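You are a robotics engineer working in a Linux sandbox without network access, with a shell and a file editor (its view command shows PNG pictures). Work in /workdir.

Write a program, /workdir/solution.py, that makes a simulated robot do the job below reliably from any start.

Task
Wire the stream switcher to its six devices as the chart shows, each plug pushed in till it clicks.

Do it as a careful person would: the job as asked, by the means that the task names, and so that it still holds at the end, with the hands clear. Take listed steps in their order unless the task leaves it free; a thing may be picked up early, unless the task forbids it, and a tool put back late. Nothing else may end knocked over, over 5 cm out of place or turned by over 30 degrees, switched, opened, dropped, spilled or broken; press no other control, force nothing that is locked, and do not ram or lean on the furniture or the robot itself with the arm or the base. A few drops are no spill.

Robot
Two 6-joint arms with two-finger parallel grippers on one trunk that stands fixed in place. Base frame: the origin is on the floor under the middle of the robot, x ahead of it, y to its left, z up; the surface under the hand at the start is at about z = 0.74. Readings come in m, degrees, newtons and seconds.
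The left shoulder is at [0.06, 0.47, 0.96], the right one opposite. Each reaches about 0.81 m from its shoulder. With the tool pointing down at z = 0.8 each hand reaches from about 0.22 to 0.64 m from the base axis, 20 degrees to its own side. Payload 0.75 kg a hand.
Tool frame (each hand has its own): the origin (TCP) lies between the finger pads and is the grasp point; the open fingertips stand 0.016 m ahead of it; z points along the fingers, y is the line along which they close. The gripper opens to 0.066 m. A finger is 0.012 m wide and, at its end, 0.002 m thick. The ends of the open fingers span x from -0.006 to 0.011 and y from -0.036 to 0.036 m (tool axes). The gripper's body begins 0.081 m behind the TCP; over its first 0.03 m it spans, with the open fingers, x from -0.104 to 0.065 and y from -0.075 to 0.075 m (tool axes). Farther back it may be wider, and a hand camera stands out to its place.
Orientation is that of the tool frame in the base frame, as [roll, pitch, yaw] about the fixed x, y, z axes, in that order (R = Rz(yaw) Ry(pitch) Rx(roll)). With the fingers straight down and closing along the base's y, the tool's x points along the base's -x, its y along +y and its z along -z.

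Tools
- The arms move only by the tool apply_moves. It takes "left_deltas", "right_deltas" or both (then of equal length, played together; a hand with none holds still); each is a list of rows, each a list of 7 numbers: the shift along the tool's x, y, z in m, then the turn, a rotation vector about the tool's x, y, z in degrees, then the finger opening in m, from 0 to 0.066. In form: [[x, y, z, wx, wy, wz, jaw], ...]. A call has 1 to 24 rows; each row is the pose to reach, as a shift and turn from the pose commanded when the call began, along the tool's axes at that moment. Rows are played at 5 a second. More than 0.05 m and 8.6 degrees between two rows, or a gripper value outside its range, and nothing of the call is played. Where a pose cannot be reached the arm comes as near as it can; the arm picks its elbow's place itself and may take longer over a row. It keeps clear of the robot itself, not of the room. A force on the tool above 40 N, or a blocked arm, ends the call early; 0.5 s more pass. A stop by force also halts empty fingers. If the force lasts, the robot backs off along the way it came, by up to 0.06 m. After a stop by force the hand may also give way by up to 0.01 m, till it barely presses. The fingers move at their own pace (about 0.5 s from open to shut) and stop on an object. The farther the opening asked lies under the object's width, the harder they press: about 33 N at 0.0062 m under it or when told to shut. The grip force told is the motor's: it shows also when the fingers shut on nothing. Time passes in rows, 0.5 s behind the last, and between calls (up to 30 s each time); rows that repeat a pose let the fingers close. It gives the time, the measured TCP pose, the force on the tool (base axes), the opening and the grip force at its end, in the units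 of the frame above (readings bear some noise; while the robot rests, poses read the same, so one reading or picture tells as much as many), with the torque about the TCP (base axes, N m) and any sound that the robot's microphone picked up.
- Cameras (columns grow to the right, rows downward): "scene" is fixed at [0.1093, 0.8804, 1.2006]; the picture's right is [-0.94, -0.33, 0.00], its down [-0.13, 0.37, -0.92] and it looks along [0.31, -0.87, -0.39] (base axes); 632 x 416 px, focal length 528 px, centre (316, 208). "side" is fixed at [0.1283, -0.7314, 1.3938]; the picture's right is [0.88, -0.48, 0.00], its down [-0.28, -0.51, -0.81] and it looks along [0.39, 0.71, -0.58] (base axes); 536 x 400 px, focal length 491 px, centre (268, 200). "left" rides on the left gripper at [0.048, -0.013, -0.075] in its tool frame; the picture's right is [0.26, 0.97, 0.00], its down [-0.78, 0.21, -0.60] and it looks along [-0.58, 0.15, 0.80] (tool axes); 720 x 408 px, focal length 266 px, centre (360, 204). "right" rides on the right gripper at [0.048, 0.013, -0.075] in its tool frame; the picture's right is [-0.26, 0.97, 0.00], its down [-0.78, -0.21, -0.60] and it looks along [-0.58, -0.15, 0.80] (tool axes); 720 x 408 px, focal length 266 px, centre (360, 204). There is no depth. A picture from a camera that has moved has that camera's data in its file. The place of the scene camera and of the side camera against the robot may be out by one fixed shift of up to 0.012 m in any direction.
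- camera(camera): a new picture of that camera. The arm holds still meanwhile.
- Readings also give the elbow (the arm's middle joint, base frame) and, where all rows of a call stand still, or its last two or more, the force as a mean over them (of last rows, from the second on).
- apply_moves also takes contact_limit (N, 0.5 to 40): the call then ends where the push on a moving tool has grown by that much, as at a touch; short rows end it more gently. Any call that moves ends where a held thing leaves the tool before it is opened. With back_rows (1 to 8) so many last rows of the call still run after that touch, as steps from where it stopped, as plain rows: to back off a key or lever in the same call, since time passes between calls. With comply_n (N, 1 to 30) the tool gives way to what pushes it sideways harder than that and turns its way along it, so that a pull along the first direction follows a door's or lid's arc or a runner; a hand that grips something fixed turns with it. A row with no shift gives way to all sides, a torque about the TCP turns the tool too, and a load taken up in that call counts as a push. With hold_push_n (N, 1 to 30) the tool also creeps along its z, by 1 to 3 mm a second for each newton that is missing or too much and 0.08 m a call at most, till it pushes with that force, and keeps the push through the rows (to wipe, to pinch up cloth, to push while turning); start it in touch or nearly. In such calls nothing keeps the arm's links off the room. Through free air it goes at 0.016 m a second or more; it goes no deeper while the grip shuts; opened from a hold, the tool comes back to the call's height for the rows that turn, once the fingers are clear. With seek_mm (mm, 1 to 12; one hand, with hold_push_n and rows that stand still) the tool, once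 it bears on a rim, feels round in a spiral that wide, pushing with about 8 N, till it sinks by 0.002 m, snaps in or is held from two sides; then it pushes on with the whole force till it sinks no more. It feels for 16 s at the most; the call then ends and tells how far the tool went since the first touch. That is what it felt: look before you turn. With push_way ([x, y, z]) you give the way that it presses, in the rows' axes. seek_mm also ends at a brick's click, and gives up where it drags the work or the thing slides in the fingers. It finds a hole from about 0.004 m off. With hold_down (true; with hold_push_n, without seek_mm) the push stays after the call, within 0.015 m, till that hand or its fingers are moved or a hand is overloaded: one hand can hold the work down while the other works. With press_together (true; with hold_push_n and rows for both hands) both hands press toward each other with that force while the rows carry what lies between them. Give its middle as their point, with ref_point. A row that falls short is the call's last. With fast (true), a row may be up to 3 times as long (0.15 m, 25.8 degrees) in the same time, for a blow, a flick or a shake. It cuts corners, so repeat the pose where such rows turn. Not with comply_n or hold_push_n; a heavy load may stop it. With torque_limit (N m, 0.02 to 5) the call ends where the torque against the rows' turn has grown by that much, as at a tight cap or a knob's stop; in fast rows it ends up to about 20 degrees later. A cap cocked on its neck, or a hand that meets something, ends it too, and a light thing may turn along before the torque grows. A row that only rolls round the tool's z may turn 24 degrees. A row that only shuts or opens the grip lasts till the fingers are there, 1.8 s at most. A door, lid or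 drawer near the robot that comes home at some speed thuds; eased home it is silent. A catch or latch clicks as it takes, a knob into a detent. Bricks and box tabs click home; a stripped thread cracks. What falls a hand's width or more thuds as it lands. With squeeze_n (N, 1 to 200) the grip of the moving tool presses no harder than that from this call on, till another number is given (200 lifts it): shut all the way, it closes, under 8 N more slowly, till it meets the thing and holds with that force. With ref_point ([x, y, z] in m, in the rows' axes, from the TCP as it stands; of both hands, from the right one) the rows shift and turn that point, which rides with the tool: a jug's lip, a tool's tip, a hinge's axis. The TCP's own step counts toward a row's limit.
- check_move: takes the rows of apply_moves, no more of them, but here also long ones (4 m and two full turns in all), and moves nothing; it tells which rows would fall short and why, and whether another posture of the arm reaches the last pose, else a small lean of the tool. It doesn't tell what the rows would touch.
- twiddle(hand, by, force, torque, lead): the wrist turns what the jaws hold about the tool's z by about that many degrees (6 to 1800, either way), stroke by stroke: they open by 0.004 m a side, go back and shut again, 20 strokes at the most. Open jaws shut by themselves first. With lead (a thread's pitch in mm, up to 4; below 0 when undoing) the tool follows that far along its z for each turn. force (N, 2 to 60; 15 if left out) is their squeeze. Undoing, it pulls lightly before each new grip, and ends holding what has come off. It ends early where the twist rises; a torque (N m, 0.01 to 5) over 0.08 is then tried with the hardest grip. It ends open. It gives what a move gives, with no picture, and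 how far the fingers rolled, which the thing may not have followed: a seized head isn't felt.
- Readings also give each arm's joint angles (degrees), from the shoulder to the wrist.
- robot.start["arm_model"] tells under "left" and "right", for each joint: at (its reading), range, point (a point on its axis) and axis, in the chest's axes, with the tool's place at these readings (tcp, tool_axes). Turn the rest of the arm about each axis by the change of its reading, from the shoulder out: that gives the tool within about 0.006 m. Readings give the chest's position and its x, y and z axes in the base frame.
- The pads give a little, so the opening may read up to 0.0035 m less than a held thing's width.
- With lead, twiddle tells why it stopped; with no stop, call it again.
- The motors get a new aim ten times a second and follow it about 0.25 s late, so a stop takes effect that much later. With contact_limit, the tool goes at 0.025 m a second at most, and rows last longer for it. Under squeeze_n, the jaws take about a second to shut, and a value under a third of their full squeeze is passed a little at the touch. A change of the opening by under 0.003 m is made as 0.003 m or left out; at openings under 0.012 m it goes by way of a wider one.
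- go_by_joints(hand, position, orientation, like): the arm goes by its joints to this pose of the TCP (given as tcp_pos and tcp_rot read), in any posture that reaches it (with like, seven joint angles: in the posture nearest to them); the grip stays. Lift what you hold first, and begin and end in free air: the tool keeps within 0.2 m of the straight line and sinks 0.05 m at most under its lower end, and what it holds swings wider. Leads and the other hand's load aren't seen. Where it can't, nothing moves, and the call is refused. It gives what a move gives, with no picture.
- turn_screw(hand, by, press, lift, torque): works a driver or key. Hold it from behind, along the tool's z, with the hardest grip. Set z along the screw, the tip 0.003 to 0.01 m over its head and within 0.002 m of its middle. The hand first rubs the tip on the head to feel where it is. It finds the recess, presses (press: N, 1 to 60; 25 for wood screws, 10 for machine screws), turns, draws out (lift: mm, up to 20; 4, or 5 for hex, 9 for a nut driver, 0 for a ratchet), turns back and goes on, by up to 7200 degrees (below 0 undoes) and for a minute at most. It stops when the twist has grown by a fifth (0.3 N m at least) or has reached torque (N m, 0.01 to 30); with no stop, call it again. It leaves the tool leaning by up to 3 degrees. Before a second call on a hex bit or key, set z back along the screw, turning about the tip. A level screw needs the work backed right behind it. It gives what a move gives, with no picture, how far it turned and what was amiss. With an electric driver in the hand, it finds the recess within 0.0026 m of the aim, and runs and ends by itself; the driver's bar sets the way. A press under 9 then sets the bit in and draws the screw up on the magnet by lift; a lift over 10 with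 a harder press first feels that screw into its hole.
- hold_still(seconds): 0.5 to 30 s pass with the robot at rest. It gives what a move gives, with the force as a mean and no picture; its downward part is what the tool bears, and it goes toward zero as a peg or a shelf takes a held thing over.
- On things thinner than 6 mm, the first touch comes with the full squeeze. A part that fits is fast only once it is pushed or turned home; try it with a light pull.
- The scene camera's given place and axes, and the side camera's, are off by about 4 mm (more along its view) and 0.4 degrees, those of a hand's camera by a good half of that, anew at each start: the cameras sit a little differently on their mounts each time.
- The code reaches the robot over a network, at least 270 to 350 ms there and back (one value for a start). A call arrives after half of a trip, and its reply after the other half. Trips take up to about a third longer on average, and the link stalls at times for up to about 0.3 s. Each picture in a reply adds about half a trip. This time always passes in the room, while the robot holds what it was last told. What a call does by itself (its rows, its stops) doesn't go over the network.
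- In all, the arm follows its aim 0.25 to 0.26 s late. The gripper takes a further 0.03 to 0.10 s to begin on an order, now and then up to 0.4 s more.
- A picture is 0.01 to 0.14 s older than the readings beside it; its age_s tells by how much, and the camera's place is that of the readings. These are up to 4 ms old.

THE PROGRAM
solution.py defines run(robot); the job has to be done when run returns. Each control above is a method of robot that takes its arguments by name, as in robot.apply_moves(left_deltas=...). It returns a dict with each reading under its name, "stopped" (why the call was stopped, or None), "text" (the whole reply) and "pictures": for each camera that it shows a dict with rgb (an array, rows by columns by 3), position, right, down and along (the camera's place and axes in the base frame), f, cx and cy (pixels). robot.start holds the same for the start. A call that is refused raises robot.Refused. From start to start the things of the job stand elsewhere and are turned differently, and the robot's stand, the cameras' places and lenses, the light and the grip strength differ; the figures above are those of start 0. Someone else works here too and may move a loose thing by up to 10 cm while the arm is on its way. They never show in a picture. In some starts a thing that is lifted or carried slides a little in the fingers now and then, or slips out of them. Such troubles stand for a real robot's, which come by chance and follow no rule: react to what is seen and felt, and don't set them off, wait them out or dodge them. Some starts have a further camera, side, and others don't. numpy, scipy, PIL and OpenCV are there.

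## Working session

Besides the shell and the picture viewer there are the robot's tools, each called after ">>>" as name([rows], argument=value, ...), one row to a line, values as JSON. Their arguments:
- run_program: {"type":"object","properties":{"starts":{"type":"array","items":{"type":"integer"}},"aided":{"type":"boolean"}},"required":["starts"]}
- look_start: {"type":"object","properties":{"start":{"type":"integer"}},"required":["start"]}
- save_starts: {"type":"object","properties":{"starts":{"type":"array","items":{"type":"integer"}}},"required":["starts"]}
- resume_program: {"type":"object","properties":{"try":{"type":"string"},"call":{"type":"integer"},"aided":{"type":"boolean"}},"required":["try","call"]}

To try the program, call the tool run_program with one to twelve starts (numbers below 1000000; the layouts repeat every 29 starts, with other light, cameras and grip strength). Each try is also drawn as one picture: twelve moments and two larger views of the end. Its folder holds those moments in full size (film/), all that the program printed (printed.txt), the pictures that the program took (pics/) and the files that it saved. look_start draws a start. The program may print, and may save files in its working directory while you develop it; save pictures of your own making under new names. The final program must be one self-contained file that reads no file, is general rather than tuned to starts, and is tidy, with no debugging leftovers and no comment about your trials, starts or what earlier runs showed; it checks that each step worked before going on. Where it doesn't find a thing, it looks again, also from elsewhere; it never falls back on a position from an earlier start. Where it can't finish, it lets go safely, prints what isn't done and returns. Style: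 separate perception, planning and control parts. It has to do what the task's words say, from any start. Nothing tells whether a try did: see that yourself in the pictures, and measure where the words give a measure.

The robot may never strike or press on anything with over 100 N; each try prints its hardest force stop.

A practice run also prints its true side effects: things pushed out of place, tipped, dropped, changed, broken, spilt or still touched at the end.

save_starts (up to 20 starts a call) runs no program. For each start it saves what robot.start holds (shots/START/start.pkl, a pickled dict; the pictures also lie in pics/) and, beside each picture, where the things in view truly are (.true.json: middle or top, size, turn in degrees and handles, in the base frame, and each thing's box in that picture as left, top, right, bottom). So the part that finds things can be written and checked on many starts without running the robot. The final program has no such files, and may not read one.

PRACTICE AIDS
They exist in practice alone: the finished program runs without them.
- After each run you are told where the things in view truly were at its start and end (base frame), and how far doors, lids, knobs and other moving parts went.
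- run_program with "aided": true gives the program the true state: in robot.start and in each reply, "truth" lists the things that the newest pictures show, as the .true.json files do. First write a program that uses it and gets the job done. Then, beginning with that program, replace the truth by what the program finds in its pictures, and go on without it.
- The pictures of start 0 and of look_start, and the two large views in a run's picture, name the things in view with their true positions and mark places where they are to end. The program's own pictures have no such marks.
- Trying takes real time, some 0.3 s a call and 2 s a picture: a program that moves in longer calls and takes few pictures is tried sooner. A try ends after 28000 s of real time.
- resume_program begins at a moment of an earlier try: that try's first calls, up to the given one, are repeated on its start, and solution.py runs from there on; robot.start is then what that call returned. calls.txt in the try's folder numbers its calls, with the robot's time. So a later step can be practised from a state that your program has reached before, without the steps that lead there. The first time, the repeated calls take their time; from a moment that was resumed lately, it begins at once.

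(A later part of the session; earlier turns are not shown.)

```bash
cd /workdir; cat src/p4_survey.py src/p5_plugs.py
```

```text
# ---------------------------------------------------------------- perception: arms and boxes

class Survey:
    """Running estimate of how each arm's readings err and of where the boxes stand.

    For each arm: an offset for every joint, the camera's misplacement on the hand, and a small
    rest that holds only near the present pose. For each box: x, y and heading.
    """

    ARM_SPREAD = np.r_[[1.2 * DEG] * 3, [3 * DEG] * 3, [2.5 * MM] * 3, [0.3 * DEG] * 3,
                       [0.6 * MM] * 3, [0.2 * DEG] * 3]
    UNKNOWN = np.array([0.1, 0.1, 6 * DEG])

    def __init__(self, chains, mounts):
        self.chains, self.mounts = chains, mounts
        self.index = {hand: np.arange(18) + 18 * k for k, hand in enumerate(HANDS)}
        self.index.update({box: np.arange(3) + 36 + 3 * k for k, box in enumerate(BOXES)})
        spread = np.r_[self.ARM_SPREAD, self.ARM_SPREAD, np.tile(self.UNKNOWN, len(BOXES)), 2 * MM]
        self.estimate = Estimate(np.zeros(len(spread)), np.diag(spread ** 2))
        self.known, self.locked = [], set()
        self.last_joints = {}

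    def part(self, name, state=None):
        return (self.estimate.value if state is None else state)[self.index[name]]

    def correction(self, hand, joints, state=None):
        """The frames before and behind a read tool pose that make it the true one."""
        state = self.estimate.value if state is None else state
        errors, chain = self.part(hand, state), self.chains[hand]
        before = chain.forward(joints + errors[:6]) @ inverse(chain.forward(joints))
        before[2, 3] += state[-1]
        return before, twist(errors[12:])

    def tool(self, hand, joints, read_pose, state=None):
        before, behind = self.correction(hand, joints, state)
        return before @ read_pose @ behind

    def joints_for(self, hand, goal, near):
        """The joint readings at which the tool truly is at a goal, and by how much they miss it."""
        errors = self.part(hand)
        goal = frame((0, 0, -self.estimate.value[-1])) @ goal @ inverse(twist(errors[12:]))
        joints, miss = self.chains[hand].solve(goal, near + errors[:6])
        return joints - errors[:6], miss

    def mount(self, hand, state=None):
        return twist(self.part(hand, state)[6:12]) @ self.mounts[hand]

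    def tool_in(self, sight, state=None):
        return self.tool(sight.hand, sight.joints, sight.read_pose @ inverse(self.mounts[sight.hand]), state)

    def camera(self, sight, state=None):
        return self.tool_in(sight, state) @ self.mount(sight.hand, state)

    def box(self, box, state=None):
        x, y, heading = self.part(box, state)
        return level((x, y, SOCKET_HEIGHT), heading)

    def socket(self, box, colour):
        return self.box(box) @ frame((0, socket_offsets(box)[colour] * MM, 0))

    def fronts(self, ys):
        """How far ahead the row of boxes begins, at some sideways places."""
        fronts = np.full(np.shape(ys), self.part("switcher")[0] + 0.03)
        for box in self.known:
            x, y, heading = self.part(box)
            beside = abs(ys - y) < PLATE_WIDTH[box] * MM / 2 + 0.012
            fronts = np.where(beside, np.minimum(fronts, x - (ys - y) * heading), fronts)
        return fronts

    def loosened(self, box, spread, pose=None):
        """The estimate with more doubt about a box, which may also be given a new pose."""
        value, doubt = self.estimate.value.copy(), self.estimate.spread.copy()
        doubt[self.index[box], self.index[box]] += np.square(spread)
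        if pose is not None:
            value[self.index[box]] = pose
        return Estimate(value, doubt)

    def begin(self, sight):
        """Mask the fingers in a new picture and let the arm's local error fade with its travel."""
        travel = abs(sight.joints - self.last_joints.get(sight.hand, sight.joints)).max()
        self.last_joints[sight.hand] = sight.joints
        keep, local = np.exp(-0.15 - travel / (25 * DEG)), self.index[sight.hand][12:]
        value, spread = self.estimate
        value[local] *= keep
        spread[local] *= keep
        spread[:, local] *= keep
        spread[local, local] += (1 - keep ** 2) * self.ARM_SPREAD[12:] ** 2
        sight.hidden = sight.cover(finger_pieces(sight.jaw), inverse(self.mount(sight.hand)), 3)

    def fit_fingers(self, sight):
        """Find where the camera sits on its hand from the outline of the open, empty fingers."""
        pieces = finger_pieces(sight.jaw)

        def edges_of(poses, reach):
            hidden = sight.cover(pieces[2:], poses[0], 8)
            outlines = [sight.outline(piece, poses[0], 5) for piece in pieces[:2]]
            return [join([sight.edges(sight.grey, [part[outline[0][:, 2] > -0.015] for part in outline],
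                                      hidden, reach, -1) for outline in outlines])]

        estimate, [(good, expected)] = fit_edges(
            sight, self.estimate, lambda state: [inverse(self.mount(sight.hand, state))], edges_of,
            (16, 10, 6, 3, 2), free=self.index[sight.hand][6:12])
        if good > 0.7 * expected:
            self.estimate = estimate
        return good > 0.7 * expected

    def spots(self, sight):
        """Possible sockets as rows of x, y, area and pixel."""
        spots, camera = sight.dark_spots(), self.camera(sight)
        rays = sight.rays(spots[:, :2]) @ camera[:3, :3].T
        spots, rays = spots[rays[:, 2] < -0.15], rays[rays[:, 2] < -0.15]
        depth = (SOCKET_HEIGHT - camera[2, 3]) / rays[:, 2]
        area = spots[:, 2] * (depth / sight.focal) ** 2 / abs(rays[:, 0])
        return np.c_[camera[:2, 3] + depth[:, None] * rays[:, :2], area, spots[:, :2]]

    def fit_boxes(self, sight, boxes, prior, reaches, edges_of=None, start=None):
        def poses_of(state):
            world = inverse(self.camera(sight, state))
            return [world @ self.box(box, state) for box in boxes]

        def plate_edges(poses, reach):
            return [box_edges(sight, box, pose, reach) for box, pose in zip(boxes, poses)]

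        free = np.r_[np.concatenate([self.index[name] for name in [sight.hand, *boxes]]), -1]
        return fit_edges(sight, prior, poses_of, edges_of or plate_edges, reaches, start, free)

    def lock(self, sight):
        """First fix of an arm, on the switcher's row of sockets."""
        spots = self.spots(sight)
        for pose, pairs in switcher_guesses(spots)[:4]:
            prior = self.estimate if self.known else self.loosened("switcher", np.zeros(3), pose)
            points = np.repeat([(0, socket_offsets("switcher")[colour] * MM, 0) for colour in pairs], 2, 0)
            pixels = np.repeat(spots[list(pairs.values()), 3:], 2, 0)
            marks = Edges(points, pixels, np.tile(np.eye(2), (len(pairs), 1)), len(points))
            rough, _ = self.fit_boxes(sight, ["switcher"], prior, (200, 30, 8), lambda poses, reach: [marks])
            fine, [(good, expected)] = self.fit_boxes(sight, ["switcher"], prior, (6, 4, 2.5, 2), start=rough.value)
            if good > 70 and good > 0.75 * expected:
                self.estimate, self.known = fine, self.known or ["switcher"]
                self.locked.add(sight.hand)
                return True
        return False

    def in_view(self, sight, box):
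        pose = inverse(self.camera(sight)) @ self.box(box)
        return box_edges(sight, box, pose, 1).expected >= 8

    def update(self, sight, reaches=(6, 3, 2)):
        """Refine everything from the known boxes in a picture; returns how well each one fits."""
        boxes = [box for box in self.known if self.in_view(sight, box)]
        shares = {}
        while boxes:
            estimate, tally = self.fit_boxes(sight, boxes, self.estimate, reaches)
            shares.update({box: good / max(expected, 1) for box, (good, expected) in zip(boxes, tally)})
            worst = min(boxes, key=shares.get)
            if shares[worst] > 0.5:
                self.estimate = estimate
                break
            boxes.remove(worst)
        return shares

    def follow(self, sight, box, shifts):
        """Find a box that may have been pushed back by one of some distances; returns how well it fits."""
        best = 0.55, 0, None
        for shift in shifts:
            pose = self.part(box) + [shift, 0, 0]
            prior = self.loosened(box, (MM + max(shifts) / 6, 0.5 * MM + max(shifts) / 6, 0.4 * DEG + 3 * max(shifts)), pose)
            estimate, [(good, expected)] = self.fit_boxes(sight, [box], prior, (7, 4, 2.5, 2))
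            if good >= 7:
                best = max(best, (round(good / expected, 1), -shift, estimate), key=lambda entry: entry[:2])
        if best[2] is None:
            return 0
        self.estimate = best[2]
        return best[0]

    def discover(self, sight, boxes):
        """Look for devices by their socket and plate, anywhere along the switcher's row."""
        spots = self.spots(sight)
        for box in boxes:
            colour, = socket_offsets(box)
            row = self.part("switcher")
            taken = [(self.box(other)[1, 3], PLATE_WIDTH[other] * MM / 2) for other in self.known if other != box]
            best = 0.8, None
            for x, y, area, *_ in spots:
                if abs(x - row[0]) > 0.13 or abs(np.log(area / socket_area(colour))) > 0.6:
                    continue
                if any(abs(y - middle) < half for middle, half in taken):
                    continue
                prior = self.loosened(box, self.UNKNOWN, (x, y, 0))
                estimate, _ = self.fit_boxes(sight, [box], prior, (5, 3, 2))
                share = box_likeness(sight, box, inverse(self.camera(sight, estimate.value))
                                     @ self.box(box, estimate.value))
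                best = max(best, (share, estimate), key=lambda entry: entry[0])
            if best[1] is not None:
                self.estimate = best[1]
                self.known = [other for other in self.known if other != box] + [box]


def box_outlines(sight, box, pose):
    """Outlines of a box's plate and sockets, each with the sign of its edge."""
    if box == "router":
        rim = sight.outline(section((PLATE_WIDTH[box], ROUTER_FRONT)), pose, 5)
        top = (rim[0][:, 2] > 0) & (abs(rim[0][:, 1]) < 0.45 * PLATE_WIDTH[box] * MM)
        outlines = [([part[top] for part in rim], -1)]
    else:
        outlines = [(sight.outline(section((PLATE_WIDTH[box], PLATE_HEIGHT)), pose, 4), 1)]
    for colour, offset in socket_offsets(box).items():
        outlines.append((sight.outline(section(CHART[colour].socket, -0.3, offset), pose, 2.5), -1))
    return outlines


def box_edges(sight, box, pose, reach):
    return join([sight.edges(sight.grey, outline, sight.hidden, reach, sign)
                 for outline, sign in box_outlines(sight, box, pose)])


def box_likeness(sight, box, pose):
    """Share of edge points found in the worst matched of a device's socket, plate and plate ends."""
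    (plate, sign), (socket, _) = box_outlines(sight, box, pose)
    parts = [(plate, sign), (socket, -1)]
    if box != "router":
        ends = plate[0][:, 1] / (PLATE_WIDTH[box] * MM / 2)
        parts += [([part[side * ends > 0.999] for part in plate], sign) for side in (1, -1)]
    found = [sight.edges(sight.grey, outline, sight.hidden, 2, sign) for outline, sign in parts]
    return min(sight.agreement(edges, pose) / max(edges.expected, 3) for edges in found)


def switcher_guesses(spots):
    """Ways in which dark spots could be the switcher's sockets, best first: (pose, spot of each lead)."""
    colours = sorted(CHART, key=lambda colour: CHART[colour].port)
    areas = np.array([socket_area(colour) for colour in colours])
    pitch, guesses = PORT_PITCH * MM, {}
    for first, second, gap in product(spots, spots, range(2, 6)):
        step = (second[:2] - first[:2]) / gap
        if not (0.7 * pitch < -step[1] < 1.5 * pitch and abs(step[0]) < 0.3 * abs(step[1])):
            continue
        for port in range(6 - gap):
            places = first[:2] + np.outer(np.arange(6) - port, step)
            sizes = np.log(spots[:, 2] / (areas[:, None] * (step @ step) / pitch ** 2))
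            match = np.exp(-0.5 * ((length(places[:, None] - spots[:, :2]) / 0.005) ** 2 + (sizes / 0.6) ** 2))
            pairs = {colour: row.argmax() for colour, row in zip(colours, match) if row.max() > 0.2}
            if len(pairs) >= 4:
                pose = np.r_[places.mean(0), np.arctan2(step[0], -step[1])]
                guesses[tuple(pairs.items())] = match.max(1).sum(), pose, pairs
    return [guess[1:] for guess in sorted(guesses.values(), key=lambda guess: -guess[0])]


# ---------------------------------------------------------------- perception: plugs
# A plug's state is its shift and turn about the middle of its body, and the blur (pixels) by
# which it looks thicker than it is. Its pose is in the base frame or, while held, in the tool's.

MIDDLE = frame((-17 * MM, 0, 0))
UNITS = np.array([MM, MM, MM, DEG, DEG, DEG, 1])
GUESSED = UNITS * [8, 8, 2.5, 4, 5, 15, 0.3]
NEW_VIEW = UNITS * [2, 2, 0.8, 1, 1, 3, 0.3]
GRASPED = UNITS * [3, 3, 0.4, 1, 0.8, 5, 0.3]
STEADY = UNITS * [0.3, 0.3, 0.3, 0.7, 0.7, 0.7, 0.12]
SLID = UNITS * [4, 0.7, 3, 2, 6, 2, 0.12]

Plug = namedtuple("Plug", "colour pose doubt blur share seen", defaults=(np.zeros((7, 7)), 0, 0, 0))


def middle_of(plug):
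    return (plug.pose @ MIDDLE)[:3, 3]


def tip_of(plug):
    return plug.pose @ frame((CHART[plug.colour].tip[0] * MM, 0, 0))


def lying(colour, x, y, heading):
    return Plug(colour, level((x, y, TABLE + CHART[colour].body[2] * MM / 2), heading))


def plug_edges(sight, tone, hidden, colour, pose, reach):
    body, boot, _ = plug_pieces(colour)
    rim = sight.outline(body, pose, 2.5)
    neck = sight.outline(boot, pose, 2.5)
    sides = neck[0][:, 0] > boot[:, 0].min() + MM
    return join([sight.edges(tone, rim, hidden | sight.cover([boot], pose, 2), reach),
                 sight.edges(tone, [part[sides] for part in neck], hidden | sight.cover([body], pose, 2), reach)])


def fit_plug(sight, camera, plug, drift, reaches=(8, 5, 3, 2)):
    """Refine a plug that may have drifted by so much; it is given in the same frame as the camera."""
    tone, hidden = sight.tone(plug.colour), sight.hidden | sight.other_leads(plug.colour)
    seen_from = inverse(camera) @ plug.pose @ MIDDLE
    per_pixel = length(seen_from[:3, 3]) / sight.focal / (np.array(CHART[plug.colour].body) * MM / 2)

    def poses_of(state):
        return [seen_from @ twist(state) @ np.diag([*(1 + state[6] * per_pixel), 1]) @ inverse(MIDDLE)]

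    prior = Estimate(np.r_[np.zeros(6), plug.blur], plug.doubt + np.diag(drift ** 2))
    (state, doubt), [(good, expected)] = fit_edges(
        sight, prior, poses_of,
        lambda poses, reach: [plug_edges(sight, tone, hidden, plug.colour, poses[0], reach)], reaches)
    pose = seen_from @ twist(state) @ inverse(MIDDLE)
    pixels = sight.outline(plug_pieces(plug.colour)[0], pose)[1]
    seen = sight.shows(pixels, hidden).sum() / max(len(pixels), 1)
    return Plug(plug.colour, camera @ pose, doubt, state[6], good / max(expected, 1), seen)


class Plan:
    """The table in one picture, as seen from straight above; rows run along x, columns along y."""

    CELL = 1.5 * MM
    CORNER = np.array([0.14, -0.72])
    SHAPE = (320, 960)

    def __init__(self, sight, camera, hidden, fronts):
        cells = self.CORNER + np.moveaxis(np.indices(self.SHAPE), 0, -1) * self.CELL
        points = place(inverse(camera), np.dstack([cells, np.full(self.SHAPE, TABLE + 8 * MM)]))
        self.sight, self.pixels = sight, sight.project(points)
        self.seen = (sight.shows(self.pixels, hidden) & (points[..., 2] > 0.03) & (length(points) < 0.42)
                     & (cells[..., 0] < fronts(cells[0, :, 1])))

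    @classmethod
    def cells(cls, points):
        """Columns and rows of points on the table."""
        return ((points[..., :2] - cls.CORNER) / cls.CELL)[..., ::-1] + 0.5

    def likeness(self, colour):
        likeness = sample(self.sight.likeness(colour), self.pixels) * self.seen
        if colour not in HUES:
            grey = sample(self.sight.grey, self.pixels)
            bare = np.float32(likeness > 0.7)
            filled = np.where(bare, grey, cv2.blur(grey * bare, (31, 31)) / (cv2.blur(bare, (31, 31)) + 1e-6))
            ground = cv2.medianBlur(np.uint8(np.clip(filled, 0, 255)), 41)
            likeness *= np.clip((grey / (ground + 5.0) - 1.08) / 0.17, 0, 1)
        return likeness

    def plug_guesses(self, colour, likeness):
        """Scores and plugs for the thick patches of a colour that have a cord at one end only."""
        size = CHART[colour].body
        thick = cv2.morphologyEx(likeness, cv2.MORPH_OPEN, disc(5))
        along, across = np.meshgrid(np.arange(-size[0] - 24, 14, 1.5), np.arange(-19.5, 20, 1.5))
        body = (along > -size[0]) & (along < 0) & (abs(across) < size[1] / 2)
        cord = (along < -size[0] - 3) & (abs(across) < 3)
        clear = ((abs(across) > size[1] / 2 + 4) & (abs(across) < size[1] / 2 + 9) & (along < 0)
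                 | (along > 5) & (abs(across) < size[1] / 2))
        headings = np.arange(-18, 18) * 10 * DEG
        ways = np.c_[np.cos(headings), np.sin(headings)][:, None]
        sides = ways[..., ::-1] * [-1, 1]
        parts = [(image, MM * (ways * along[part, None] + sides * across[part, None]), weight)
                 for image, part, weight in ((thick, body, 1), (likeness, cord, 0.5), (likeness, clear, -1))]
        patches, guesses = cv2.blur(thick, (7, 7)), []
        while patches.max() > 0.35 and len(guesses) < 6:
            row, column = np.unravel_index(patches.argmax(), self.SHAPE)
            cv2.circle(patches, (int(column), int(row)), 9, 0, -1)
            trials = []
            for ahead, aside in product(range(3, size[0], 3), (-3, 0, 3)):
                fronts = self.CORNER + self.CELL * np.array([row, column]) + MM * (ahead * ways + aside * sides)
                score = sum(weight * sample(image, self.cells(fronts + offsets)).mean(1)
                            for image, offsets, weight in parts)
                trials.append((score.max(), *fronts[score.argmax(), 0], headings[score.argmax()]))
            guesses.append(max(trials))
        return [(score, lying(colour, *spot)) for score, *spot in guesses if score > 0.4]


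class Table:
    """What lies on the table: the loose plugs of each lead, the cords, and the plugs in their sockets."""

    def __init__(self, survey):
        self.survey = survey
        self.loose = {colour: [] for colour in CHART}
        self.fresh, self.seated = [], set()
        self.cords = np.zeros(Plan.SHAPE, np.float32)

    def open_sockets(self, colour):
        """The boxes that still want a plug of this lead, from left to right."""
        boxes = [box for box in ("switcher", CHART[colour].device)
                 if box in self.survey.known and (box, colour) not in self.seated]
        return sorted(boxes, key=lambda box: -self.survey.socket(box, colour)[1, 3])

    def seated_plugs(self):
        return [Plug(colour, self.survey.socket(box, colour)) for box, colour in self.seated]

    def is_fresh(self, plug):
        return any(plug is other for other in self.fresh)

    def forget(self, plug):
        self.loose[plug.colour] = [other for other in self.loose[plug.colour] if other is not plug]

    def update(self, sight):
        """Take in a picture from above."""
        camera = self.survey.camera(sight)

        def cover(plugs, parts=slice(None)):
            pieces = [place(plug.pose, piece) for plug in plugs for piece in plug_pieces(plug.colour)[parts]]
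            return sight.cover(pieces, inverse(camera), 3)

        plan = Plan(sight, camera, sight.hidden | cover(self.seated_plugs()), self.survey.fronts)
        cords, shiny = np.zeros_like(self.cords), np.zeros_like(sight.hidden)
        for colour in (*HUES, "white"):
            likeness = plan.likeness(colour)
            wanted = 2 - sum(lead == colour for _, lead in self.seated)
            found = find_plugs(sight, camera, plan, colour, likeness)[:wanted] if wanted else []
            self.merge(colour, found, plan, wanted)
            shiny |= cover(found, slice(2, 3))
            explained = cover(found) | shiny * (colour == "white")
            cords = np.maximum(cords, likeness * (1 - sample(explained, plan.pixels)))
        self.cords[plan.seen] = cords[plan.seen]

    def merge(self, colour, found, plan, wanted):
        """Put newly found plugs in the place of those that the picture should have shown."""
        kept = []
        for old in self.loose[colour]:
            twin = next((new for new in found if length(middle_of(new) - middle_of(old)) < 0.015), None)
            outline = plan.cells(place(old.pose, plug_pieces(colour)[0]))[None]
            if twin is None and sample(np.float32(plan.seen), outline).mean() < 0.9:
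                kept.append(old)
            elif twin is not None and self.is_fresh(old) and merit(old) > merit(twin):
                found = [old if new is twin else new for new in found]
        self.fresh += found
        self.loose[colour] = sorted(found + kept, key=lambda plug: -merit(plug) - 0.2 * self.is_fresh(plug))[:wanted]

    def obstacles(self, plug):
        """Plan of the cords and of all plugs but one."""
        obstacles = self.cords.copy()
        for other in sum(self.loose.values(), self.seated_plugs()):
            for piece in plug_pieces(other.colour) if other is not plug else ():
                cv2.fillConvexPoly(obstacles, cv2.convexHull(np.int32(Plan.cells(place(other.pose, piece)))), 1.5)
        return obstacles


def merit(plug):
    return plug.share * (0.5 + 0.5 * plug.seen)


def find_plugs(sight, camera, plan, colour, likeness):
    """The plugs of one colour that lie on the table in a picture, the surest first."""
    fits = [(score, fit_plug(sight, camera, guess, GUESSED)) for score, guess in plan.plug_guesses(colour, likeness)]
    plugs = []
    for score, plug in sorted(fits, key=lambda fit: -fit[0] - merit(fit[1])):
        if (plug.share > 0.6 and plug.seen > 0.55 and score + merit(plug) > 1.35
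                and all(length(middle_of(plug) - middle_of(other)) > 0.012 for other in plugs)):
            plugs.append(plug)
    return plugs
```

```bash
cd /workdir; cat src/p6_planning.py src/p7_arm.py
```

```text
# ---------------------------------------------------------------- planning

Grip = namedtuple("Grip", "hand lean back")
Task = namedtuple("Task", "plug box")
Route = namedtuple("Route", "grip gap pull spot")

PINCH = MM * np.array([3.5, 0, 11])
FINGER_END = MM * np.array([8.4, 0, 16.5])
HAND_BODY = np.array(list(product(np.linspace(-0.104, 0.065, 8), (-0.075, 0, 0.075), (-0.081,))))
LEANS = np.arange(10, 47, 3) * DEG
# Distances from a plug's front at which it can be held, with what each costs.
BACKS = {18 * MM: 0, 24 * MM: 0.7, 12 * MM: 1, 28 * MM: 2}
CARRY_HEIGHT = TABLE + 55 * MM
VIEW_HEIGHT = TABLE + 0.17
USUAL_JOINTS = np.radians([0, 20, 70, 0, 60, 0])


def tool_at(x, y, z, lean=0.0, heading=0.0):
    return level((x, y, z), heading) @ leaning(lean)


def grip_pose(colour, grip):
    """The tool in the frame of a plug that it holds, with its fingers ending just over the plug's underside."""
    turn = leaning(grip.lean)
    height = -CHART[colour].body[2] * MM / 2 + 1.5 * MM - place(turn, FINGER_END)[2]
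    return frame((-grip.back - place(turn, PINCH)[0], 0, height)) @ turn


def hover_pose(pose, distance):
    return pose @ frame((0, 0, -distance))


def reach_margin(survey, hand, pose):
    """How far the joints are from their limits and the wrist from lying straight; below 0 if out of reach."""
    joints = USUAL_JOINTS.copy()
    joints[0] = np.arctan2(*(pose[:2, 3] - survey.chains[hand].points[0, :2])[::-1])
    joints[5] = joints[0] - np.arctan2(-pose[0, 1], pose[1, 1])
    joints, miss = survey.joints_for(hand, pose, joints)
    if miss > 0.5 * MM:
        return -1.0
    return min(survey.chains[hand].slack(joints), joints[4] - 9 * DEG)


def is_clear(survey, pose):
    """Whether the hand's body stays over the table, the plugged-in leads and the boxes."""
    points = place(pose, HAND_BODY)
    behind = points[:, 0] - survey.fronts(points[:, 1])
    heights = np.select([behind > 0.025, behind > -0.008, behind > -0.06], [0.13, 0.058, 0.035], 0.015)
    return (points[:, 2] > TABLE + heights).all()


def pose_cost(survey, hand, pose):
    margin = reach_margin(survey, hand, pose) if is_clear(survey, pose) else -1
    return np.inf if margin < 0 else 3 * max(0, 1 - margin / (6 * DEG)) ** 2


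def pick_cost(survey, plug, grip):
    pose = plug.pose @ grip_pose(plug.colour, grip)
    cost = pose_cost(survey, grip.hand, pose)
    return cost if np.isinf(cost) else max(cost, pose_cost(survey, grip.hand, hover_pose(pose, 0.05)))


def plugging_costs(survey, box, colour):
    """The grips with which a plug can be pushed home in a box that may yet slide back, with their costs."""
    costs = {}
    for grip in map(Grip._make, product(HANDS, LEANS, BACKS)):
        home, before, behind = (survey.socket(box, colour) @ frame((x, 0, 0)) @ grip_pose(colour, grip)
                                for x in (0, -0.05, 0.015))
        cost = pose_cost(survey, grip.hand, home)
        if np.isfinite(cost):
            cost += pose_cost(survey, grip.hand, before)
            cost += 2 * np.clip(1 - reach_margin(survey, grip.hand, behind) / (3 * DEG), 0, 3)
            costs[grip] = cost + BACKS[grip.back] + ((grip.lean - 31 * DEG) / (14 * DEG)) ** 2
    return {grip: cost for grip, cost in costs.items() if np.isfinite(cost)}


def taken(obstacles, plug, along, across):
    """What the plan of obstacles holds on a grid in a plug's frame."""
    grid = np.dstack([*np.meshgrid(along, across), np.zeros((len(across), len(along)))])
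    return sample(obstacles, Plan.cells(place(plug.pose, grid)))


def finger_room(obstacles, plug, back):
    """The cost of what lies in the fingers' way, and the best gap to leave beside the plug."""
    half, along = CHART[plug.colour].body[1] * MM / 2, np.arange(-12, 7) * MM - back
    options = []
    for gap, cost in ((7 * MM, 0), (4 * MM, 0.3), (2 * MM, 1)):
        strip = half + np.arange(1.5 * MM, gap + 3.5 * MM, MM)
        options.append((cost + taken(obstacles, plug, along, np.r_[strip, -strip]).sum() / 12, gap))
    return min(options)


def pull_distance(obstacles, plug, back):
    """How far a plug has to be drawn back to come out from under the cords that cross it."""
    along = np.arange(-back, CHART[plug.colour].tip[0] * MM, MM)
    crossed = taken(obstacles, plug, along, np.arange(-3, 4) * MM).mean(0) > 0.4
    return along[-1] - along[crossed][0] + 5 * MM if crossed.sum() > 2 else 0.0


def plan_route(table, task, relay=False):
    """How to take a plug and, if no one grip serves till its socket, where to lay it down on the way."""
    survey, plug = table.survey, task.plug
    obstacles = table.obstacles(plug)
    rooms = {back: finger_room(obstacles, plug, back) for back in BACKS}
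    picks = {grip: pick_cost(survey, plug, grip) + rooms[grip.back][0]
             for grip in map(Grip._make, product(HANDS, LEANS, BACKS))}
    picks = {grip: cost for grip, cost in picks.items() if np.isfinite(cost)}
    plugs = plugging_costs(survey, task.box, plug.colour)
    if not picks or not plugs:
        return None
    direct = {grip: picks[grip] + plugs[grip] for grip in picks if grip in plugs}
    grip, spot = min(direct, key=direct.get, default=None), None
    if relay or grip is None or direct[grip] > min(picks.values()) + min(plugs.values()) + 4:
        grip, spot = plan_relay(table, task, obstacles, picks, plugs) or (grip, None)
    if grip is None:
        return None
    return Route(grip, rooms[grip.back][1], pull_distance(obstacles, plug, grip.back), spot)


def plan_relay(table, task, obstacles, picks, plugs):
    """A grip and a free spot from which the plug can be taken on with a good grip for its socket."""
    survey, colour = table.survey, task.plug.colour
    ends = middle_of(task.plug)[1], survey.socket(task.box, colour)[1, 3]
    size, spots = CHART[colour].body, []
    for y, distance in product(np.arange(min(*ends) - 0.05, max(*ends) + 0.05, 0.012), (0.07, 0.09, 0.11, 0.13, 0.15)):
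        spot = lying(colour, survey.fronts(y) - distance, y, 0)
        load = taken(obstacles, spot, np.arange(-size[0] - 6, CHART[colour].tip[0], 2) * MM, np.arange(-16, 17, 2) * MM)
        spots.append((20 * load.mean() + 5 * abs(y - ends[0]) + 8 * abs(distance - 0.09), spot))
    firsts = sorted(picks, key=lambda grip: picks[grip] + BACKS[grip.back] + abs(grip.lean - 31 * DEG))
    firsts = list({grip[:2]: grip for grip in reversed(firsts)}.values())[::-1]
    seconds = sorted(plugs, key=plugs.get)[:2]
    for _, spot in sorted(spots, key=lambda entry: entry[0]):
        if any(pick_cost(survey, spot, grip) < 0.5 for grip in seconds):
            able = [grip for grip in firsts if pick_cost(survey, spot, grip) < 2]
            if able:
                return min(able, key=lambda grip: picks[grip] + abs(grip.lean - 31 * DEG)), spot
    return None


def open_tasks(table):
    """Each loose plug with the box that it is for; a lead's left plug goes to its left socket."""
    tasks = []
    for colour, plugs in table.loose.items():
        boxes = table.open_sockets(colour)
        if len(plugs) == len(boxes):
            tasks += map(Task, sorted(plugs, key=lambda plug: -middle_of(plug)[1]), boxes)
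    return tasks


def task_cost(table, task):
    """How much a task would hinder the others; a lead once begun is finished first."""
    colour, socket = task.plug.colour, table.survey.socket(task.box, task.plug.colour)
    ys = [table.survey.socket(box, colour)[1, 3] for box in ("switcher", CHART[colour].device)]
    cost = -6 * (len(table.loose[colour]) == 1)
    for other in sum(table.loose.values(), []):
        if other is not task.plug:
            x, y, _ = place(inverse(socket), middle_of(other))
            cost += 2 * (abs(y) < 0.028 and x > -0.12)
            if other.colour == colour:
                cost += 20 * max(0, np.hypot(x, y) - 0.3) + 3 * (y * (middle_of(task.plug)[1] - socket[1, 3]) > 0
                                                                 and abs(y) < abs(middle_of(task.plug)[1] - socket[1, 3]))
            else:
                cost += 0.7 * (min(ys) < middle_of(other)[1] < max(ys))
    return cost


def view_over(survey, hand, x, y, height=VIEW_HEIGHT):
    """A pose in reach from which the hand's camera looks down on a place."""
    x = np.clip(x - 0.05, 0.26, survey.part("switcher")[0] - 0.12)
    while reach_margin(survey, hand, tool_at(x, y, height)) < 3 * DEG and SIDE[hand] * y < 0.3:
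        x, y = x - 0.004, y + SIDE[hand] * 0.01
    return tool_at(x, y, height)


# ---------------------------------------------------------------- control: one arm

OPEN = 0.066


class Setback(Exception):
    """A step did not work out; the job goes on from a new look."""


class Arm:
    """Moves one hand to true poses, making up for its readings' errors and its joints' friction."""

    # A joint sags by so much per metre of lever, and sticks till its aim leads it by so much more.
    SAG = np.array([0, 2.15, 2.15, 3, 3.3, 0]) * DEG
    FRICTION = np.array([0.26, 0.69, 0.5, 0.28, 0.18, 0.42]) * DEG
    STIFFNESS = np.array([72, 140, 220, 70, 45, 10])

    def __init__(self, rig, hand):
        self.rig, self.hand, self.survey = rig, hand, rig.survey
        self.chain = rig.survey.chains[hand]
        self.aim, self.jaw = self.read_pose, self.opening
        self.held = self.grasped = None

    @property
    def joints(self):
        return self.chain.blend(np.radians(self.rig.reply[self.hand + "_joint angles"]), self.read_pose)

    @property
    def read_pose(self):
        return read_pose(self.rig.reply, self.hand)

    @property
    def opening(self):
        return self.rig.reply[self.hand + "_gripper_width"]

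    @property
    def force(self):
        return np.array(self.rig.reply[self.hand + "_contact_force"])

    @property
    def pose(self):
        return self.survey.tool(self.hand, self.joints, self.read_pose)

    def joints_for(self, goal, near=None):
        return self.survey.joints_for(self.hand, goal, self.joints if near is None else near)[0]

    def sag(self, joints):
        return self.SAG * self.chain.jacobian(joints)[1][2]

    def relax(self):
        """Note that a stop has made the motors hold the arm where it is."""
        self.aim = self.chain.forward(self.joints + self.sag(self.joints))

    def play(self, aims, **options):
        """Send poses to the motors, 24 at a time; returns why they were stopped, if they were."""
        for first in range(0, len(aims), 24):
            steps = [untwist(inverse(self.aim) @ aim) for aim in aims[first:first + 24]]
            rows = [[*step[:3], *np.degrees(step[3:]), self.jaw] for step in steps]
            reply = self.rig.call("apply_moves", **{self.hand + "_deltas": np.array(rows).tolist()}, **options)
            self.aim = aims[first:first + 24][-1]
            if reply["stopped"]:
                self.relax()
                return reply["stopped"]
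        return None

    def led(self, target, way, lead):
        """The aim that brings the joints to a target when they come to it by a given way."""
        lead = np.where(way > 0.04 * DEG, np.maximum(lead, self.FRICTION), lead)
        lead = np.where(way < -0.04 * DEG, np.minimum(lead, -self.FRICTION), lead)
        return self.chain.forward(target + self.sag(target) + lead)

    def pressing(self, goal, way, force=np.zeros(3), point=np.zeros(3)):
        """The aim at which the tool, come to a goal along a way, presses with a force at a point of its own."""
        target = self.joints_for(goal)
        turns = target - self.joints_for(frame(-0.01 * way) @ goal, target)
        jacobian = self.chain.jacobian(target)[1]
        torques = jacobian.T @ np.r_[force, np.cross(goal[:3, :3] @ point, force)]
        lead = self.FRICTION * np.tanh(turns / (0.15 * DEG)) + torques / self.STIFFNESS
        return self.chain.forward(target + self.sag(target) + lead)

    def move(self, *goals, pace=0.03, jaw=None):
        """Go along straight lines through true poses."""
        self.jaw = self.jaw if jaw is None else jaw
        joints, aims = self.joints, [self.aim]
        for start, goal in zip([self.pose, *goals], goals):
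            joints = self.joints_for(goal, joints)
            way = joints - self.joints_for(toward(goal, start, 0.01), joints)
            aims += between(aims[-1], self.led(joints, way, np.zeros(6)), pace)
        stop = self.play(aims[1:])
        if stop:
            raise Setback(stop)

    def settle(self, goal, along, tolerances, rounds=4):
        """Nudge the hand till its pinch is at its place for a goal, within tolerances along a frame's axes."""
        for done in range(rounds + 1):
            miss = (place(self.pose, PINCH) - place(goal, PINCH)) @ along[:3, :3]
            if (abs(miss) < tolerances).all() or done == rounds:
                return abs(miss / tolerances).max()
            joints, target = self.joints, self.joints_for(goal)
            lead = self.chain.solve(self.aim, joints)[0] - joints - self.sag(target)
            lead = np.clip(lead, -2.5 * self.FRICTION, 2.5 * self.FRICTION)
            self.play(between(self.aim, self.led(target, target - joints, lead), 0.012))

    def grip(self, jaw):
        self.jaw = jaw
        self.play([self.aim])

    def anchor(self, goal):
        """Go to a true pose in free air by an absolute order, after which the aim is known for sure."""
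        target = self.joints_for(goal)
        aim, like = self.chain.forward(target), np.zeros(7)
        like[self.chain.moving] = np.degrees(target)
        angles = Rotation.from_matrix(aim[:3, :3]).as_euler("xyz", degrees=True)
        try:
            reply = self.rig.call("go_by_joints", hand=self.hand, position=aim[:3, 3].tolist(),
                                  orientation=angles.tolist(), like=like.tolist())
        except self.rig.robot.Refused:
            self.move(goal)
            return
        self.aim = aim
        if reply["stopped"]:
            self.relax()

    def look(self, box=None, shifts=(0,)):
        """Take a picture and let the survey learn from it, first of all about a box that may have been pushed."""
        picture = self.rig.call("camera", camera=self.hand)["pictures"][self.hand]
        sight, survey = Sight(self.hand, picture, self.joints, self.opening), self.survey
        survey.begin(sight)
        fingers = sight.hidden
        if self.held:
            self.held = self.refit_held(sight)
            pose = inverse(survey.mount(self.hand)) @ self.held.pose
            sight.hidden = fingers | sight.cover(plug_pieces(self.held.colour), pose, 4)
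        sight.hidden = sight.hidden | sight.other_leads(None)
        if box:
            sight.fits = {box: survey.follow(sight, box, shifts)}
        else:
            sight.fits = survey.update(sight) if self.hand in survey.locked else {}
        sight.hidden = fingers
        return sight

    def refit_held(self, sight):
        """The held plug as it was grasped, unless the picture shows that it has slid since."""
        mount = self.survey.mount(self.hand)
        steady = fit_plug(sight, mount, self.grasped, STEADY, (4, 3, 2))
        shift = length(middle_of(steady) - middle_of(self.grasped))
        if steady.share > 0.8 * self.grasped.share and shift < 0.7 * MM:
            return steady
        self.grasped = max(steady, fit_plug(sight, mount, self.grasped, SLID, (7, 4, 3, 2)),
                           fit_plug(sight, mount, self.grasped, SLID, (22, 14, 8, 4, 3, 2)),
                           key=lambda plug: plug.share)
        return self.grasped


class Rig:
    """The robot, its newest readings, what it has heard and what is known of the room."""

    def __init__(self, robot):
        self.robot, self.reply = robot, robot.start
        start = robot.start
        mounts = {hand: inverse(read_pose(start, hand)) @ Sight(hand, start["pictures"][hand], None, 0).read_pose
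                  for hand in HANDS}
        self.survey = Survey({hand: Chain(start, hand) for hand in HANDS}, mounts)
        self.arms = {hand: Arm(self, hand) for hand in HANDS}
        self.sounds = []

    def call(self, control, **arguments):
        reply = getattr(self.robot, control)(**arguments)
        if "left_tcp_pos" in reply:
            self.reply = reply
        self.sounds += [sound for sound in ("snap", "click", "pop") if sound in str(reply.get("heard"))]
        return reply


def read_pose(reply, hand):
    turn = Rotation.from_euler("xyz", reply[hand + "_tcp_rot"], degrees=True)
    return frame(reply[hand + "_tcp_pos"], turn.as_rotvec())
```

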